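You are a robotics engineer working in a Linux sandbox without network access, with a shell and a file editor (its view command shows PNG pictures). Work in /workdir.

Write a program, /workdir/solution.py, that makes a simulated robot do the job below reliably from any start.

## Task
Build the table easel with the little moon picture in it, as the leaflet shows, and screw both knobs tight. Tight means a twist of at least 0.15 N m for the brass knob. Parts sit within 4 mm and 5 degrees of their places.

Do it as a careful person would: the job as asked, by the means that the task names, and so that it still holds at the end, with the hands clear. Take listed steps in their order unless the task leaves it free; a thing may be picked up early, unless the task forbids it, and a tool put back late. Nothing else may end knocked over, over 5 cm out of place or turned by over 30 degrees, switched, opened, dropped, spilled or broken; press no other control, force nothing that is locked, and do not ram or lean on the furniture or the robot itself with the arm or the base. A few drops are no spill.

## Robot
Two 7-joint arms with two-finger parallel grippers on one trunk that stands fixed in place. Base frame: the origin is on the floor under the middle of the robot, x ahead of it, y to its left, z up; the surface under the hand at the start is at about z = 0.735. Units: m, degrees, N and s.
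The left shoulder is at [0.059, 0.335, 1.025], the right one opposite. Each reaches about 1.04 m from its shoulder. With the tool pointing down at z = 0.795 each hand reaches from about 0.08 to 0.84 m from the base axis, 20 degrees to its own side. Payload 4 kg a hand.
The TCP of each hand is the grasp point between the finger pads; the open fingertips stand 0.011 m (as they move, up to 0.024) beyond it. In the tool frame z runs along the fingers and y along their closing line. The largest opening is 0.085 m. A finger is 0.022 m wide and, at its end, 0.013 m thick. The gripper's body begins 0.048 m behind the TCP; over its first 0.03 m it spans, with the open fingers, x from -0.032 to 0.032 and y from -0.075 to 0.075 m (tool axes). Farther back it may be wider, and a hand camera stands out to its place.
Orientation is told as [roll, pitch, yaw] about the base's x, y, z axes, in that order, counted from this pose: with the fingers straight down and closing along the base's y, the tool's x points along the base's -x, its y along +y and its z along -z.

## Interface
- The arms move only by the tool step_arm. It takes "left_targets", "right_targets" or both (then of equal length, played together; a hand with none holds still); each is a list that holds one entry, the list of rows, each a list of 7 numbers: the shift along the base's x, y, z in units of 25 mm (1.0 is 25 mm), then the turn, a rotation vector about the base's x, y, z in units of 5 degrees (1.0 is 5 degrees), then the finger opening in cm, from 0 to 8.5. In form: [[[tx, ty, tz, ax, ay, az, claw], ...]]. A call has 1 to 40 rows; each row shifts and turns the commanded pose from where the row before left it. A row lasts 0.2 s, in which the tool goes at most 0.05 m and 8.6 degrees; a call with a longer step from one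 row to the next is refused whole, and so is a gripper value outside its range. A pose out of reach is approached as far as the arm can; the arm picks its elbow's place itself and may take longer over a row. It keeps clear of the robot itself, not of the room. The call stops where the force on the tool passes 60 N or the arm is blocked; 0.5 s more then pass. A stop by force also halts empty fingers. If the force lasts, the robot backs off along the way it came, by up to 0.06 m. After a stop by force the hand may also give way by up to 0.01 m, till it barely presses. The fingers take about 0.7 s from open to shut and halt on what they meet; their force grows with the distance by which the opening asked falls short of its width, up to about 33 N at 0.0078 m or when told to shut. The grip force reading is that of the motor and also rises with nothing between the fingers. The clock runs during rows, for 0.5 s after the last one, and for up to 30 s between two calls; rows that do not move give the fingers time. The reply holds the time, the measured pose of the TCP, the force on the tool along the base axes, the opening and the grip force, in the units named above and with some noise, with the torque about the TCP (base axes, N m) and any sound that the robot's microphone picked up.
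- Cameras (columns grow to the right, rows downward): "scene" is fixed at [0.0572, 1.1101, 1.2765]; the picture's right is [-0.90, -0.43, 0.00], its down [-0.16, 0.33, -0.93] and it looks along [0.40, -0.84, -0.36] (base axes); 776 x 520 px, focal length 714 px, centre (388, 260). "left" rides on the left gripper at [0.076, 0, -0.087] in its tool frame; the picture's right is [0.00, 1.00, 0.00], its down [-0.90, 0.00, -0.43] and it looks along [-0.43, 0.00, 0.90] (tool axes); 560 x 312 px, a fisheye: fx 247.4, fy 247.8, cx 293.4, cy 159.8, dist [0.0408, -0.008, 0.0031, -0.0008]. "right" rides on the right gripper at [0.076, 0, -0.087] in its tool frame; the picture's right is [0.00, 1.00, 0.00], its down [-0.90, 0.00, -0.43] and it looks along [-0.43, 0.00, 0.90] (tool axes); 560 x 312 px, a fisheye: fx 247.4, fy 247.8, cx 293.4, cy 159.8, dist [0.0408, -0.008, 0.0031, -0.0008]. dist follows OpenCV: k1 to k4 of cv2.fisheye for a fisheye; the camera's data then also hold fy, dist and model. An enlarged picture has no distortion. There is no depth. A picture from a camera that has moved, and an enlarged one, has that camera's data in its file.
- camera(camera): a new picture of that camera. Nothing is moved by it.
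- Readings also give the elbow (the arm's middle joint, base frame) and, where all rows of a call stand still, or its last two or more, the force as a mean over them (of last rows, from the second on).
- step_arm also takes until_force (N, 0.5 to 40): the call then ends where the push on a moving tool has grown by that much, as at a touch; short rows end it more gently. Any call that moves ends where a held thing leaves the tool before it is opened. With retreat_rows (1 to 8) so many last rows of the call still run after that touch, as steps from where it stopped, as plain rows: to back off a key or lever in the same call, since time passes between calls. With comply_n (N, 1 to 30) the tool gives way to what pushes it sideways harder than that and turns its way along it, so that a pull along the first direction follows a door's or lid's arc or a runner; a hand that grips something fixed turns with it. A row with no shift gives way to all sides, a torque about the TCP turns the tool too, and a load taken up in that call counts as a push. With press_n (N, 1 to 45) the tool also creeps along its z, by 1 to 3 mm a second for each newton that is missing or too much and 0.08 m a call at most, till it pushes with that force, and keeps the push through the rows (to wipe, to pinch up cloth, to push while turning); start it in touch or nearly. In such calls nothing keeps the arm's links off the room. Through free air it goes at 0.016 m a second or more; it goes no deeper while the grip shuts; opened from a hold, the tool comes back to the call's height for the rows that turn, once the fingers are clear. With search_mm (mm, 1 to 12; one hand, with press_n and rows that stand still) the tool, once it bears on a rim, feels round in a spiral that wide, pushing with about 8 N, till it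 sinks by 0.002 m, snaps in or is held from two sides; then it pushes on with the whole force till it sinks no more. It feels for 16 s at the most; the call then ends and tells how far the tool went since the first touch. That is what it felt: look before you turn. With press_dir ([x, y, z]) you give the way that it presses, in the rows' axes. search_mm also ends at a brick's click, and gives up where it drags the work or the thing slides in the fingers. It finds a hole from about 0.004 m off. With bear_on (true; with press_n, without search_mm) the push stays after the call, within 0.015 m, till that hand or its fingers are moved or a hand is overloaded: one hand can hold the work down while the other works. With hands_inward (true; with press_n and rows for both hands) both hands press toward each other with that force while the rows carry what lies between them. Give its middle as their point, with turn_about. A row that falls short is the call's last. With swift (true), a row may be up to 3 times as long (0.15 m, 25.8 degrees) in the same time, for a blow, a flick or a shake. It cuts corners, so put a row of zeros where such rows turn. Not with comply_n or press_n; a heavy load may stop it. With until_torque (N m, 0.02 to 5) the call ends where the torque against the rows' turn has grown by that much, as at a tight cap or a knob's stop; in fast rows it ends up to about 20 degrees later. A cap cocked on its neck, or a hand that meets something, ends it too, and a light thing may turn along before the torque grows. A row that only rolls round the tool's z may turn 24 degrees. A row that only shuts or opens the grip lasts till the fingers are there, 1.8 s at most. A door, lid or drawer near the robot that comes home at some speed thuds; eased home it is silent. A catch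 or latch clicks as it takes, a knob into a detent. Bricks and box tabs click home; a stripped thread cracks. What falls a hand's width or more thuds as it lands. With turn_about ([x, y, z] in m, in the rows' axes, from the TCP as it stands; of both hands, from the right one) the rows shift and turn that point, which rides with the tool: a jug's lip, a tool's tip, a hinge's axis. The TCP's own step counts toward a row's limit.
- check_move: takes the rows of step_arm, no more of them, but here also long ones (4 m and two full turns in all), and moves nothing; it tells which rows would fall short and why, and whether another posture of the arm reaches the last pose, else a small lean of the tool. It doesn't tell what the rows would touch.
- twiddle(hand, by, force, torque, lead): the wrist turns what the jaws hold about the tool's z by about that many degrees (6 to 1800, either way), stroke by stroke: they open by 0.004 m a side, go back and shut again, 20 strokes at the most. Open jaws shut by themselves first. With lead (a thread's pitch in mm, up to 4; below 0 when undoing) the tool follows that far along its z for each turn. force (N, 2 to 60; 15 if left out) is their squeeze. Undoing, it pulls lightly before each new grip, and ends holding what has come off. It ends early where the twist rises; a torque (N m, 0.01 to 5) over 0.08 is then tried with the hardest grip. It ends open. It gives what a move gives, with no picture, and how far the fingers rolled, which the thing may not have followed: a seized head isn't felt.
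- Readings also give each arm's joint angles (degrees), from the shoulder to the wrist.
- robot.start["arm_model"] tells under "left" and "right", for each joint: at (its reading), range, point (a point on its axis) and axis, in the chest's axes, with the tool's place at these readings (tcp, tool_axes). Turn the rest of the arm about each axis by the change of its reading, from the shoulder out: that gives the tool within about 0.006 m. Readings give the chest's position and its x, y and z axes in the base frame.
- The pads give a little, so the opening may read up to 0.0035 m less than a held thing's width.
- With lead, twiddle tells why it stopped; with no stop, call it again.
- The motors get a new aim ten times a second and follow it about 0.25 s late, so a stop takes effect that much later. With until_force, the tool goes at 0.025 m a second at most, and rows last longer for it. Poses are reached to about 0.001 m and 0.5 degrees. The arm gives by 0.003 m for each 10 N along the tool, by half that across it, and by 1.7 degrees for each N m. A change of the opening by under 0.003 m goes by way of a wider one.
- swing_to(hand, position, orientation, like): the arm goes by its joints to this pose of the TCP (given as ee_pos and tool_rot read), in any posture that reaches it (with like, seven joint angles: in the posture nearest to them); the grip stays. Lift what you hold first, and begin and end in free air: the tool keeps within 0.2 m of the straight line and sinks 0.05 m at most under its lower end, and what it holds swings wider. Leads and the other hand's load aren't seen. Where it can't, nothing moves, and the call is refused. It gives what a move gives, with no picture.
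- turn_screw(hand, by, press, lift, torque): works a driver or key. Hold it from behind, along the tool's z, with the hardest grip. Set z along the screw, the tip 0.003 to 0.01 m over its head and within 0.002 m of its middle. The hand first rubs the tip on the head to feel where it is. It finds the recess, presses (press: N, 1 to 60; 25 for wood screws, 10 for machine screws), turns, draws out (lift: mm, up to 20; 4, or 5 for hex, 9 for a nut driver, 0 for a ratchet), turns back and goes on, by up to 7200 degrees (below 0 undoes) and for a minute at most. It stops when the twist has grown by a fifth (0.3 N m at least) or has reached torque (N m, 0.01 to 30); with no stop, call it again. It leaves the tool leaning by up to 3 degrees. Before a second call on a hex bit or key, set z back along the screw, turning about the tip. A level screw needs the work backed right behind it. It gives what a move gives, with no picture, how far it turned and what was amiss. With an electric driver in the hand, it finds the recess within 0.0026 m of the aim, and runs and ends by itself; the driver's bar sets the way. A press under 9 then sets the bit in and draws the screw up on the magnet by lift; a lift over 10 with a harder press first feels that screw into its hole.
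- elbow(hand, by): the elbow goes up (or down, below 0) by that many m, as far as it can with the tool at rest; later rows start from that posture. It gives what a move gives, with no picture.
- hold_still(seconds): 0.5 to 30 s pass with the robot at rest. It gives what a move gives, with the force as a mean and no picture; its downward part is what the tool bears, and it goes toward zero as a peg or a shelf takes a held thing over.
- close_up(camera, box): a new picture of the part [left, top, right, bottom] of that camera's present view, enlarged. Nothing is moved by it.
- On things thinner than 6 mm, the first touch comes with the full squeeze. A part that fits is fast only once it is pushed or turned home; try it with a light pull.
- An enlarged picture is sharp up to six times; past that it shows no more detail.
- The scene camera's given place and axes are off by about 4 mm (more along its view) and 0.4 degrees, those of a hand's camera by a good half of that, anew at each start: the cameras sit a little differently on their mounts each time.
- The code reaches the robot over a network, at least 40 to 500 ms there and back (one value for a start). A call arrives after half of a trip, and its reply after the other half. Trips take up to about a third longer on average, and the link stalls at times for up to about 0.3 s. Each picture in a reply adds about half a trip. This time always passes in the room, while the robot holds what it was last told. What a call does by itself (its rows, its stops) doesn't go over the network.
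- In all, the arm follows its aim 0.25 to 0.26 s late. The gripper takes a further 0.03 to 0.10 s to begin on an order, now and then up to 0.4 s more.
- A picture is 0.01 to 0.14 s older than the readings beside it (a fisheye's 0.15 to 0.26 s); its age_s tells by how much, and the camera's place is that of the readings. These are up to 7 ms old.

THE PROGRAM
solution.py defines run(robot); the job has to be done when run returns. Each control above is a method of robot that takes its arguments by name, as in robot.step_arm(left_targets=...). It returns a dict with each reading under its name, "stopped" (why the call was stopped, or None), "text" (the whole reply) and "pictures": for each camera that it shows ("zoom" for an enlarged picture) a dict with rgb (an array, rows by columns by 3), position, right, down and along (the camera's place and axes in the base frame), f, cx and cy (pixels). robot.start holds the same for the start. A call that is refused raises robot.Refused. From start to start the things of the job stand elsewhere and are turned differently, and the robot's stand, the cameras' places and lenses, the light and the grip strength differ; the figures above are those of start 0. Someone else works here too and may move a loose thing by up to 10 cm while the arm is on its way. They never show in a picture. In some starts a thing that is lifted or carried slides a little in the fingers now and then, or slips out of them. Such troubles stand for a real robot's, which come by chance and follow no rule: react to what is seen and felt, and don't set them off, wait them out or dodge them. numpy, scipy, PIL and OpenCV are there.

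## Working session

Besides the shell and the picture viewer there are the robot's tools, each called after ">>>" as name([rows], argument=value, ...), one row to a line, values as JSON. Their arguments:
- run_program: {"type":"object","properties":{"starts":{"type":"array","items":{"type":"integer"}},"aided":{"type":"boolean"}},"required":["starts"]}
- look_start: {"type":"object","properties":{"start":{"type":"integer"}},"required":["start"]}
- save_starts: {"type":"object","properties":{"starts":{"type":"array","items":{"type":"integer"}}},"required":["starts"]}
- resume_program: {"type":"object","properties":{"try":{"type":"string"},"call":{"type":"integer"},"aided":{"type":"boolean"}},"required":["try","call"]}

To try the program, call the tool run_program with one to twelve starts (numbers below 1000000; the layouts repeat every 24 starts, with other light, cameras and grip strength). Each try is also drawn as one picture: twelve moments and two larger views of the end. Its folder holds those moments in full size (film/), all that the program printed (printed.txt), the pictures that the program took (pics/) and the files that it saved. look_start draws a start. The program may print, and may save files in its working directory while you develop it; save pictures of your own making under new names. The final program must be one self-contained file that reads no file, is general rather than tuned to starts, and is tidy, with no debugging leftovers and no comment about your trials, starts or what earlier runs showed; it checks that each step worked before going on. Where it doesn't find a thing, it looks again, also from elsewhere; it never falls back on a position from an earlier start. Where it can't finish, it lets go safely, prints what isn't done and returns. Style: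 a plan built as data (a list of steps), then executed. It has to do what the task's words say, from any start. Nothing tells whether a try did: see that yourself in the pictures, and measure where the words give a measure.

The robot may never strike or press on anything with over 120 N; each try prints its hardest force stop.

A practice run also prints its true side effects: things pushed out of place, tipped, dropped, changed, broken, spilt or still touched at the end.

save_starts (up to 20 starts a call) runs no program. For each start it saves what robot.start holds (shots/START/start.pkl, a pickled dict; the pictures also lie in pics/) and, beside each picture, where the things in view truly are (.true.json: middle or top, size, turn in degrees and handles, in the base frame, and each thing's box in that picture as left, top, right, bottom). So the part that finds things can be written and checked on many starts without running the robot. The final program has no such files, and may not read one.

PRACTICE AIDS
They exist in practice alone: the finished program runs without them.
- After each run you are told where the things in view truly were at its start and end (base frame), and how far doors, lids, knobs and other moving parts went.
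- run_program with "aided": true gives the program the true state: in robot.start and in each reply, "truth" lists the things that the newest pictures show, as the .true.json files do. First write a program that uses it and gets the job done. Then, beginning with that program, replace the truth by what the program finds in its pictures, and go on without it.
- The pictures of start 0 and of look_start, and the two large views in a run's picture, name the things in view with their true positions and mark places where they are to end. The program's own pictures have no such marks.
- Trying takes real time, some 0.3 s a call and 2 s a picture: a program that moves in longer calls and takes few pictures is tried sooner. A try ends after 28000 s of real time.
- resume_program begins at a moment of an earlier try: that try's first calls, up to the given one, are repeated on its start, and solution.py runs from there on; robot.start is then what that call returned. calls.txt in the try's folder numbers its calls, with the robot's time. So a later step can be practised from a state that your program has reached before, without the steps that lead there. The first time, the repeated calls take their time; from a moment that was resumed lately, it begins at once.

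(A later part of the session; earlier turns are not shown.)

```bash
cd /workdir; cat src/10_geometry.py src/30_arms.py; awk 'length>120{print FILENAME": "FNR": "length}' src/*.py
```

```text
"""Build the table easel with the moon picture in it and screw both knobs tight.

The hand cameras find every part by fitting its edges; each move is simulated for reach and
clearance before it is made. PLAN, at the end of the file, lists the steps.
Units are metres, degrees and newtons; a pose is a 4 x 4 matrix in the base frame.
"""
import copy
import functools
import itertools
from collections import Counter, namedtuple
from contextlib import contextmanager

import cv2
import numpy as np
from scipy.linalg import expm, logm
from scipy.spatial.transform import Rotation

MM = 0.001
X, Y, Z = np.eye(3)
TABLE_Z = 0.735


class Trouble(Exception):
    """A step did not work out; it may be tried again."""


def first(results):
    """The first result that is one, or None."""
    return next(filter(None, results), None)


# ---------------------------------------------------------------- geometry

def unit(v):
    return v / (np.linalg.norm(v, axis=-1, keepdims=True) + 1e-12)


def cross(a, b):
    return a[..., [1, 2, 0]] * b[..., [2, 0, 1]] - a[..., [2, 0, 1]] * b[..., [1, 2, 0]]


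def wrap(angle):
    return (angle + 180.0) % 360.0 - 180.0


def rodrigues(vector):
    return cv2.Rodrigues(np.asarray(vector, float))[0]


def rotation_vector(matrix):
    return Rotation.from_matrix(matrix[:3, :3]).as_rotvec()


def frame(position=(0, 0, 0), axes=None):
    pose = np.eye(4)
    pose[:3, 3] = position
    if axes is not None:
        pose[:3, :3] = axes
    return pose


def shift(x=0.0, y=0.0, z=0.0):
    return frame((x, y, z))


def spin(axis, angle):
    return frame(axes=rodrigues(np.radians(angle) * axis))


def inverse(pose):
    return frame(-pose[:3, 3] @ pose[:3, :3], pose[:3, :3].T)


def apply(pose, points):
    return np.asarray(points) @ pose[:3, :3].T + pose[:3, 3]


def on_table(x, y, yaw):
    return shift(x, y, TABLE_Z) @ spin(Z, yaw)


def heading(direction):
    return np.degrees(np.arctan2(direction[1], direction[0]))


def distance(a, b):
    return np.linalg.norm(a[:3, 3] - b[:3, 3])


def angle_between(a, b):
    return np.degrees(np.arccos(np.clip(((a[:3, :3] * b[:3, :3]).sum() - 1) / 2, -1, 1)))


def tilt_between(a, b):
    """The angle between two directions."""
    return np.degrees(np.arccos(np.clip(a @ b, -1, 1)))


def about(point, change):
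    """The same change of pose, with its turn made about a point."""
    return frame(point) @ change @ frame(-np.asarray(point))


def tipping(a, b):
    """The least turn that brings one direction onto another."""
    return spin(unit(cross(a, b)), tilt_between(a, b))


class Boxes:
    """A set of oriented boxes, for clearance and for lines of sight."""

    def __init__(self, poses=(), halves=()):
        self.poses = np.reshape(np.asarray(poses, float), (-1, 4, 4))
        self.halves = np.reshape(np.asarray(halves, float), (-1, 3))

    @classmethod
    def spans(cls, *spans):
        """Boxes along the axes, each given as (x0, x1, y0, y1, z0, z1) in mm."""
        ends = np.reshape(np.array(spans, float), (-1, 3, 2)) * MM
        return cls([frame(middle) for middle in ends.mean(2)], np.abs(ends[..., 1] - ends[..., 0]) / 2)

    @classmethod
    def join(cls, sets):
        sets = [cls(), *sets]
        return cls(np.concatenate([s.poses for s in sets]), np.concatenate([s.halves for s in sets]))

    def __add__(self, other):
        return Boxes.join([self, other])

    def at(self, pose):
        return Boxes(pose @ self.poses, self.halves)

    def grown(self, by):
        return Boxes(self.poses, np.maximum(self.halves + by, 1e-5))

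    def corners(self):
        signs = np.array(list(itertools.product((-1, 1), repeat=3)))
        local = signs * self.halves[:, None]
        return local @ self.poses[:, :3, :3].transpose(0, 2, 1) + self.poses[:, None, :3, 3]

    def gap(self, other, enough=0.05):
        """The least separation of the two sets, below 0 where they overlap, at most `enough`."""
        offset = self.poses[None, :, :3, 3] - other.poses[:, None, :3, 3]
        outside = np.maximum(np.abs(offset @ other.poses[:, :3, :3]) - other.halves[:, None], 0)
        j, i = np.nonzero(outside ** 2 @ np.ones(3) < (np.linalg.norm(self.halves, axis=1) + enough) ** 2)
        if not len(i):
            return enough
        a, b = self.poses[i, :3, :3].transpose(0, 2, 1), other.poses[j, :3, :3].transpose(0, 2, 1)
        crossed = cross(a[:, :, None], b[:, None]).reshape(-1, 9, 3)
        crossed = np.where(np.linalg.norm(crossed, axis=2, keepdims=True) > 1e-3, unit(crossed), a[:, :1])
        axes = np.concatenate([a, b, crossed], axis=1).transpose(0, 2, 1)
        apart = (np.abs(offset[j, i][:, None] @ axes) - self.halves[i][:, None] @ np.abs(a @ axes)
                 - other.halves[j][:, None] @ np.abs(b @ axes))
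        return min(enough, apart[:, 0].max(1).min())

    def contain(self, points):
        local = (points[None] - self.poses[:, None, :3, 3]) @ self.poses[:, :3, :3]
        return (np.abs(local) < self.halves[:, None]).all(2).any(0)

    def hide(self, points, eye):
        """For each point, whether a box lies between it and the eye."""
        axes = self.poses[:, :3, :3]
        start = (points[None] - self.poses[:, None, :3, 3]) @ axes
        way = (eye - points)[None] @ axes + 1e-12
        low, high = (-self.halves[:, None] - start) / way, (self.halves[:, None] - start) / way
        enter, leave = np.minimum(low, high).max(2), np.maximum(low, high).min(2)
        return ((enter < leave) & (leave > 0) & (enter < 1)).any(0)


# ---------------------------------------------------------------- arms

DOWN = frame(axes=np.diag([-1.0, 1.0, -1.0]))
HAND_CAMERA = frame((0.076, 0, -0.087), np.array([Y, unit(np.array([-0.9026, 0, -0.4306])),
                                                  unit(np.array([-0.4306, 0, 0.9026]))]).T)
SIGHT_LINE = 11.5
OPEN = 0.085
WRIST_BACK = 0.31
UPPER_ARM, FOREARM = 0.421, 0.314
ARM_REACH = 0.727
MOST_DROOP, LEAST_DROOP = 28, 15
GIVE = np.array([0.15, 0.15, 0.3]) * MM
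EASY_JOINTS = np.array([(-100, 100), (-35, 90), (-100, 100), (4, 136), (-145, 145), (18, 114), (-168, 168)])
WIDE_JOINTS = np.array([(-120, 120), (-50, 105), (-120, 120), (4, 141), (-160, 160), (9, 115), (-171, 171)])
EASY_POSTURE = np.array([0.0, 5.0, 5.0, 100.0, -10.0, 55.0, 10.0])
HAND_BODY = Boxes.spans((-31, 31, -42, 42, -100, -47), (-20, 20, -74, 74, -96, -31),
                        (-37, 37, -37, 37, -240, -100), (-44, 44, -44, 44, -355, -240),
                        (-53, -28, -15, 15, -121, -82), (30, 78, -48, 48, -169, -139))
CAMERA_BODY = Boxes.spans((62, 101, -15, 15, -116, -81), (30, 70, -8, 8, -126, -100))


def fingertip(width):
    """How far the fingertips stand beyond the TCP at this opening."""
    return np.interp(width, (0, 0.014, 0.028, 0.043, 0.06, 0.075, 0.085),
                     (0.024, 0.0239, 0.0231, 0.0215, 0.0185, 0.0145, 0.011))


def finger_boxes(width):
    half, tip = width / 2 / MM, fingertip(width) / MM
    return Boxes.join(Boxes.spans((-11, 11, side * half, side * (half + 13), tip - 39, tip),
                                  (-14, 14, side * (half + 1), side * (half + 31), tip - 54, tip - 39),
                                  (-19, 19, side * min(half, 20), side * (half + 14), -60, tip - 50))
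                      for side in (-1, 1))


def hand_boxes(width):
    return (HAND_BODY + CAMERA_BODY).grown(2 * MM) + finger_boxes(width)


def viewpoint(target, away, azimuth, lean, yaw):
    """The tool's pose at which its camera looks at a point, leaning from straight down toward an azimuth."""
    sight = spin(Z, azimuth) @ spin(Y, -lean) @ spin(Z, yaw - azimuth)
    axes = (sight @ spin(Y, SIGHT_LINE) @ DOWN)[:3, :3]
    return frame(target + away * sight[:3, 2] - axes @ HAND_CAMERA[:3, 3], axes)


def swing_twist(pose):
    """Split a tool's orientation into its lean from straight down and its turn about itself."""
    axis = cross(-Z, pose[:3, 2])
    swing = unit(axis) * np.arctan2(np.linalg.norm(axis), -pose[2, 2])
    return swing, heading(-rodrigues(-swing) @ pose[:3, 0])


def glide(start, end, long_way=False, step=0.04, angle=8.0):
    """The poses, one row apart, of a straight move; the hand may turn the long way round."""
    (swing0, twist0), (swing1, twist1) = swing_twist(start), swing_twist(end)
    twist = wrap(twist1 - twist0)
    if long_way:
        twist -= np.copysign(360.0, twist)

    def pose_at(t):
        axes = rodrigues(swing0 + t * (swing1 - swing0)) @ (spin(Z, twist0 + t * twist) @ DOWN)[:3, :3]
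        return frame(start[:3, 3] + t * (end[:3, 3] - start[:3, 3]), axes)

    rate = max(angle_between(pose_at(t), pose_at(t + 0.02)) for t in (0.0, 0.49, 0.98)) / 0.02
    count = int(np.ceil(max(distance(start, end) / step, rate / angle, 1)))
    return [pose_at(k / count) for k in range(1, count + 1)]


def trunk_gap(pose):
    """How far the wrist keeps from the robot's trunk with the tool at this pose."""
    x, y, _ = apply(pose, -WRIST_BACK * Z)
    return max(x - 0.035, abs(y) - 0.2)


class Arm:
    """One arm: its readings, and a model that tells how it will follow a path."""

    def __init__(self, name, start):
        self.name = name
        self.side = 1 if name == 'left' else -1
        model = start['arm_model'][name]
        chest = frame(start['chest position'], np.array(start['chest axes']).T)
        self.zero = np.array(model['at'])
        self.limits = np.array(model['range']) + (2, -2)
        self.points = apply(chest, model['point'])
        self.axes = unit(np.array(model['axis']) @ chest[:3, :3].T)
        self.tool = chest @ frame(model['tcp'], Rotation.from_matrix(np.array(model['tool_axes']).T).as_matrix())
        self.screws = np.zeros((7, 4, 4))
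        self.screws[:, :3, :3] = cross(np.eye(3), self.axes[:, None])
        self.screws[:, :3, 3] = cross(self.points, self.axes)
        self.shoulder = self.points[1]
        self.claw, self.mount, self.park, self.missed = OPEN, np.zeros(6), None, []
        self.posture, self.stance, self.bounds = EASY_POSTURE, 0.0, EASY_JOINTS
        self.read(start)
        self.aim, self.samples = self.pose, 1

    def read(self, reply):
        axes = Rotation.from_euler('xyz', reply[f'{self.name}_tool_rot'], degrees=True).as_matrix()
        self.pose = frame(reply[f'{self.name}_ee_pos'], axes) @ DOWN
        self.joints = np.array(reply[f'{self.name}_joint angles'], float)
        self.width = reply[f'{self.name}_gripper_width']
        self.force = np.array(reply[f'{self.name}_ft_force'], float)
        self.torque = np.array(reply[f'{self.name}_wrist_torque'], float)

    @property
    def wrist(self):
        """The angle of the last joint, counted about the tool's z."""
        return self.joints[6] * np.sign(self.axes[6] @ self.tool[:3, 2])

    def arrived(self, aim):
        """Keep track of the commanded pose, around which the tool comes to rest a little at random."""
        load = self.force @ self.pose[:3, :3] * (np.linalg.norm(self.force) > 2.5)
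        unloaded = self.pose @ shift(*-GIVE * load)
        if aim is None or distance(aim, unloaded) > 3 * MM or angle_between(aim, unloaded) > 1.5:
            self.aim, self.samples = unloaded, 1
        else:
            self.samples = min(self.samples + 1, 4)
            turn = rotation_vector(unloaded @ inverse(aim)) * (angle_between(aim, self.aim) > 0.01)
            self.aim = frame(aim[:3, 3] + (unloaded - aim)[:3, 3] / self.samples,
                             rodrigues(turn / self.samples) @ aim[:3, :3])

    def forward(self, joints):
        """The tool's pose, and each joint's axis and place."""
        angles = np.radians(joints - self.zero)[:, None, None]
        turns = np.eye(4) + np.sin(angles) * self.screws + (1 - np.cos(angles)) * (self.screws @ self.screws)
        chain = np.array(list(itertools.accumulate(turns, np.matmul)))
        axes, points = ((chain[:, :3, :3] @ part[..., None])[..., 0] for part in (self.axes, self.points))
        return chain[-1] @ self.tool, axes, points + chain[:, :3, 3]

    def step(self, joints, goal, spare=0.0):
        """The least change of the joints that takes the tool to a pose nearby, plus a swing of the elbow."""
        for share in (0.5, 1.0, 1.0):
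            pose, axes, points = self.forward(joints)
            error = np.r_[goal[:3, 3] - pose[:3, 3], cv2.Rodrigues(goal[:3, :3] @ pose[:3, :3].T)[0].ravel()]
            jacobian = np.hstack([cross(axes, pose[:3, 3] - points), axes]).T
            joints = joints + spare + np.degrees(np.linalg.solve(jacobian @ jacobian.T + 1e-4 * np.eye(6),
                                                                 error * share) @ jacobian)
            spare = 0.0
        return joints

    def droop(self, joints):
        """How far the elbow is turned from its highest place about the line from shoulder to wrist."""
        points = self.forward(joints)[2]
        along, elbow = unit(points[5] - self.shoulder), points[3] - self.shoulder
        level = unit(cross(along, Z))
        return heading((elbow @ cross(level, along), elbow @ level))

    def has_sunk(self, joints):
        """Whether the elbow is to be raised; it is not while the arm works in a stance with a low elbow."""
        return not self.stance and abs(self.droop(joints)) > MOST_DROOP

    def lifted(self, joints):
        """The joint angles after the elbow has been raised with the tool at rest."""
        goal = self.forward(joints)[0]
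        for _ in range(20):
            _, axes, points = self.forward(joints)
            spare = 8 * np.linalg.svd(np.hstack([cross(axes, goal[:3, 3] - points), axes]).T)[2][-1]
            joints = self.step(joints, goal, min(spare, -spare, key=lambda way: abs(self.droop(joints + way))))
            if abs(self.droop(joints)) < LEAST_DROOP:
                break
        return joints

    def follow(self, joints, path, limits):
        """The joint angles along a path, or None where the arm would not get through it within the limits."""
        track = []
        for goal in path:
            before, joints = joints, self.step(joints, goal)
            if min(self.slack(goal), trunk_gap(goal)) < 0 or np.abs(joints - before).max() > 35:
                return None
            if self.has_sunk(joints):
                joints = self.lifted(joints)
            if ((joints < np.minimum(limits[:, 0], before)) | (joints > np.maximum(limits[:, 1], before))).any():
                return None
            track.append(joints)
        return track

    def bends(self, pose):
        """The sizes of the last four joint angles at a pose within reach, in the arm's present stance."""
        tool = pose[:3, 2]
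        reach = pose[:3, 3] - WRIST_BACK * tool - self.shoulder
        length = np.linalg.norm(reach)
        level = rodrigues(np.radians(self.stance) * reach / length) @ unit(cross(Z, reach))
        at_elbow = np.arccos(np.clip((length ** 2 - UPPER_ARM ** 2 - FOREARM ** 2) / (2 * UPPER_ARM * FOREARM), -1, 1))
        at_wrist = np.arctan2(UPPER_ARM * np.sin(at_elbow), FOREARM + UPPER_ARM * np.cos(at_elbow))
        forearm = rodrigues(level * at_wrist) @ reach / length
        hinge = unit(cross(forearm, tool))
        return np.abs([np.degrees(at_elbow), heading((hinge @ level, -tool @ level)),
                       np.degrees(np.arccos(np.clip(forearm @ tool, -1, 1))),
                       heading((-hinge @ pose[:3, 1], -hinge @ pose[:3, 0]))])

    def strain(self, pose):
        """A cost for poses near the ends of the joints' ranges or of the reach, and for those that it has missed."""
        slack = self.slack(pose)
        if slack < 0.004 or trunk_gap(pose) < 0.015:
            return np.inf
        bends = self.bends(pose)
        spare = np.minimum(bends - self.bounds[3:, 0], self.bounds[3:, 1] - bends)
        misses = sum(distance(pose, other) < 0.04 and angle_between(pose, other) < 20 for other in self.missed)
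        if spare.min() < 2 or misses > 1:
            return np.inf
        return 0.004 / (slack + 0.01) + (1.5 / (spare[1:] + 3)).sum() + 0.15 * (1 + pose[2, 2]) + 2 * misses

    def slack(self, pose):
        """How much farther from the shoulder the wrist could go than it is at this pose."""
        return ARM_REACH - np.linalg.norm(pose[:3, 3] - WRIST_BACK * pose[:3, 2] - self.shoulder)

    def within_reach(self, pose):
        """The pose, drawn toward the shoulder if it is out of reach."""
        inward = unit((self.shoulder - pose[:3, 3] + WRIST_BACK * pose[:3, 2]) * (1, 1, 0))
        return shift(*inward * 1.5 * max(0.0, 0.01 - self.slack(pose))) @ pose

    def link_boxes(self, joints):
        points = self.forward(joints)[2]
        poses, halves = [], []
        for a, b in ((points[1], points[3]), (points[3], points[5])):
            along = unit(b - a)
            across = unit(cross(along, Z + 0.01 * X))
            poses.append(frame((a + b) / 2, np.array([across, cross(along, across), along]).T))
            halves.append((0.046, 0.046, np.linalg.norm(b - a) / 2 + 0.04))
        return Boxes(poses, halves)

    def boxes(self):
        return hand_boxes(self.width).at(self.pose) + self.link_boxes(self.joints)

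    def rows(self, path):
        """The rows of step_arm that lead from the commanded pose along a path."""
        rows = []
        for before, after in zip([self.aim, *path], path):
            move = (after[:3, 3] - before[:3, 3]) / 0.025
            turn = np.degrees(rotation_vector(after @ inverse(before))) / 5
            rows.append([float(v) for v in (*move, *turn, self.claw * 100)])
        return rows


src/25_vision.py: 217: 125
src/40_workplace.py: 170: 122
src/50_handling.py: 45: 123
src/50_handling.py: 430: 124
src/50_handling.py: 438: 122
src/50_handling.py: 440: 130
src/60_finding.py: 101: 123
src/70_mounting.py: 201: 122
```

```bash
cd /workdir; export OMP_NUM_THREADS=1; python3 - <<'E'
import sys; sys.path.insert(0,'dev'); from sub import sub
sub('src/25_vision.py','''        for (score, at), flip in itertools.product(peaks(np.max(scores, axis=0) / len(rim), 5, int(0.015 / cell)), (0, 180)):
''','''        best = peaks(np.max(scores, axis=0) / len(rim), 5, int(0.015 / cell))
        for (score, at), flip in itertools.product(best, (0, 180)):
''')
sub('src/40_workplace.py','''        stopped = self.drive(arm, [frame(point, arm.aim[:3, :3]) for point in path], rest=0, until_force=force, **options)
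''','''        stopped = self.drive(arm, [frame(point, arm.aim[:3, :3]) for point in path], rest=0, until_force=force)
''')
sub('src/40_workplace.py','''    def feel(self, arm, goal, force, pace=0.005, **options):''','''    def feel(self, arm, goal, force, pace=0.005):''')
sub('src/50_handling.py','''    return [grip for roll, y, z in lips
            for grip in pinches(spin(X, roll) @ shift(0, y * MM, z * MM), 0.005, [(0, 0, 2)], BOTH_WAYS, (0,), low=0.0006)]
''','''    floors = [spin(X, roll) @ shift(0, y * MM, z * MM) for roll, y, z in lips]
    return [grip for floor in floors for grip in pinches(floor, 0.005, [(0, 0, 2)], BOTH_WAYS, (0,), low=0.0006)]
''')
sub('src/50_handling.py','''    for site in itertools.chain([stance] if free else [], itertools.islice(free_sites(work, part, stance, ALL_ROUND), 240)):
''','''    elsewhere = itertools.islice(free_sites(work, part, stance, ALL_ROUND), 240)
    for site in itertools.chain([stance] if free else [], elsewhere):
''')
sub('src/50_handling.py','''    """Set a part elsewhere. A move with no way down to its target is a slide, after which what leaned on it is sought."""
    part = move.part
    leaning = [other for other in work.loose() if other is not part and other.boxes().gap(work.load(part).at(part.pose)) < 3 * MM]
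''','''    """Set a part elsewhere, or slide it there if the move has no way down; what leaned on it is then to be sought."""
    part, load = move.part, work.load(move.part).at(move.part.pose)
    leaning = [other for other in work.loose() if other is not part and other.boxes().gap(load) < 3 * MM]
''')
sub('src/60_finding.py','''                [(0, 50), (0, 62), (0, 180), (10, 35), (10, 48), (10, 165), (20, 11), (20, 28), (31, 0), (42, 0), (56, 0)])
''','''                [(0, 50), (0, 62), (0, 180), (10, 35), (10, 48), (10, 165),
                 (20, 11), (20, 28), (31, 0), (42, 0), (56, 0)])
''')
sub('src/70_mounting.py','''        stages = (entry + 0.003, 4, 0.005), (max(entry - 0.006, 0.002), 2.5, 0.0006), (0.002, 6, 0.004), (0.002, 6, 0.004)
''','''        stages = [(entry + 0.003, 4, 0.005), (max(entry - 0.006, 0.002), 2.5, 0.0006)] + [(0.002, 6, 0.004)] * 2
''')
E
grep -n "\.feel(" src/*.py | grep -v "pace=\|, [0-9.]*)" ; awk 'length>120{print FILENAME": "FNR": "length}' src/*.py; sed -i 's/return _feel(self,arm,goal,force,pace,\*\*o)/return _feel(self,arm,goal,force,pace)/' dev/kin.py; ./build.sh dev; python3 -m pyflakes solution.py 2>&1 | head; cd dev; ./kall.sh kin.py $(seq 0 19) | cut -c1-60; TMO=400 ./kall.sh kf.py $(seq 0 23) | cut -c1-80
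```

```text
src/70_mounting.py:203:            if self.height > height + 2 * MM and self.work.feel(self.arm, self.tool_over(height), force, pace) > MM:
python3.13: No module named pyflakes
0 ok mas:L11/88 mas:L0/0*(-5,-43,45) mas:L25/75 led:L0/10 LO
1 ok mas:L25/65 mas:L11/78 led:R0/10 hol:R29/29*(-40,-43,0) 
3 ok mas:R11/78 mas:L25/75 led:R0/10 pic:L0/10 bar:R0/10 kno
2 ok bas:L10/10*(-2,2,59) mas:L10/110 mas:L25/25*(-38,10,0) 
4 ok mas:R0/80 mas:L11/78 led:R0/10 hol:R50/50*(-51,32,0) pi
5 ok bas:L10/10*(23,0,175) mas:L11/78 mas:L0/0*(-34,-4,0) ma
6 ok bas:L22/22*(12,9,179) mas:L11/78 mas:L11/88 led:R14/14*
7 ok bas:L10/10*(31,-5,178) mas:L25/65 mas:L11/88 led:R0/0*(
8 ok bas:R10/10*(15,2,162) mas:L25/75 mas:L0/0*(12,-66,45) m
10 ok bas:L10/10*(4,1,169) mas:L11/88 mas:L0/0*(7,-34,0) mas
9 ok bas:L10/10*(-20,12,19) mas:L0/90 mas:L0/0*(-24,10,0) ma
11 ok mas:L25/65 mas:L25/65 led:R14/14*(-11,-30,0) led:R0/10
12 ok bas:L10/10*(-2,-12,176) mas:L25/65 mas:L0/0*(15,-53,45
14 ok mas:L0/90 mas:L0/90 led:R0/10 hol:L21/21*(-26,-63,15) 
13 ok bas:R10/10*(14,-1,177) mas:L11/88 mas:L11/88 led:R0/10
15 ok bas:L10/10*(0,-8,180) mas:L25/65 mas:L0/100 led:R0/10 
/tmp/all.py:1023: UserWarning: Gimbal lock detected. Setting
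  reply = getattr(self.robot, control)(**arguments)
16 ok bas:L10/10*(8,-14,96) mas:L25/65 mas:L0/100 led:R0/10 
17 ok mas:L11/78 mas:L10/90 led:R0/10 hol:R50/50*(-38,1,0) p
18 ok mas:L25/75 mas:L10/99 led:L0/10 pic:L15/18 bar:R15/18 
19 ok bas:R10/10*(16,8,169) mas:L11/78 mas:L11/88 led:R14/14
0 ok mast k0 r-3 p-3 h26 base-rel(85,-92,136) mas:L22/65 cpu1
1 ok ledge k0 r-1 p-6 h15 base-rel(-90,54,12) led:R6/0*(64,-73,45) led:R0/10 cpu
2 ok top bar k0 r-18 p0 h18 base-rel(93,-48,-116) bar:L18/0*(20,47,17) bar:L0/10
4 ok mast k0 r-9 p-10 h22 base-rel(71,-46,164) mas:L17/65 cpu1
5 ok ledge k1 r-18 p0 h15 base-rel(106,-15,-77) led:R58/32*(-42,-222,125) led:L3
6 ok top bar k1 r0 p0 h6 base-rel(-102,93,-150) bar:L29/59*(-3,-271,90) bar:R32/
3 ok knob k2 r0 p0 h9 base-rel(-106,-22,-166) kno:R62/27*(-68,-67,93) kno:R35/55
8 ok mast k0 r0 p0 h7 base-rel(-65,-71,-175) mas:R0/0*(36,-107,90) mas:R0/90 cpu
9 ok ledge k0 r0 p0 h17 base-rel(12,86,9) led:R15/15*(26,169,0) led:L0/10 cpu3
10 ok top bar k0 r0 p0 h12 base-rel(-20,91,-28) bar:L29/29*(67,157,0) bar:L0/10 
7 ok knob k1 r0 p0 h12 base-rel(112,29,130) LOW-57 bas:R20/20*(-1,-12,30) kno:L3
12 ok mast k0 r0 p-3 h12 base-rel(114,78,-18) mas:L22/75 cpu1
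13 ok ledge k0 r0 p0 h16 base-rel(75,53,174) led:L14/14*(-5,108,0) led:L0/10 cpu
11 ok knob k2 r0 p0 h9 base-rel(-89,98,-3) kno:L27/61*(-4,108,90) kno:L34/54*(2,
14 ok top bar k0 r-16 p0 h17 base-rel(52,-60,172) LOW-50 bas:L20/20*(-1,-117,0) 
16 ok mast k0 r10 p6 h16 base-rel(-43,-56,-23) mas:R44/49*(-36,268,90) mas:L0/0*
15 ok knob k1 r0 p0 h12 base-rel(18,-54,-167) LOW-49 bas:R35/35*(17,120,30) kno:
17 ok ledge k1 r-16 p0 h14 base-rel(110,-83,163) led:L7/8*(0,71,16) led:L31/60*(
18 ok top bar k0 r-1 p4 h18 base-rel(-6,109,19) bar:R4/10 cpu1
20 ok mast k0 r-15 p9 h20 base-rel(117,-57,-61) mas:L17/0*(-56,24,17) mas:L12/78
21 ok ledge k0 r-1 p-4 h14 base-rel(-103,92,-13) led:R4/10 cpu1
19 ok knob k1 r0 p0 h12 base-rel(-97,33,42) LOW-49 bas:R35/35*(19,21,0) kno:R55/
23 ok knob k1 r0 p0 h12 base-rel(100,11,15) kno:L35/35*(-9,24,0) kno:L35/54*(-42
22 ok top bar k2 r0 p0 h21 base-rel(48,88,36) bar:L0/0*(-2,-28,0) bar:L30/59*(1,
```

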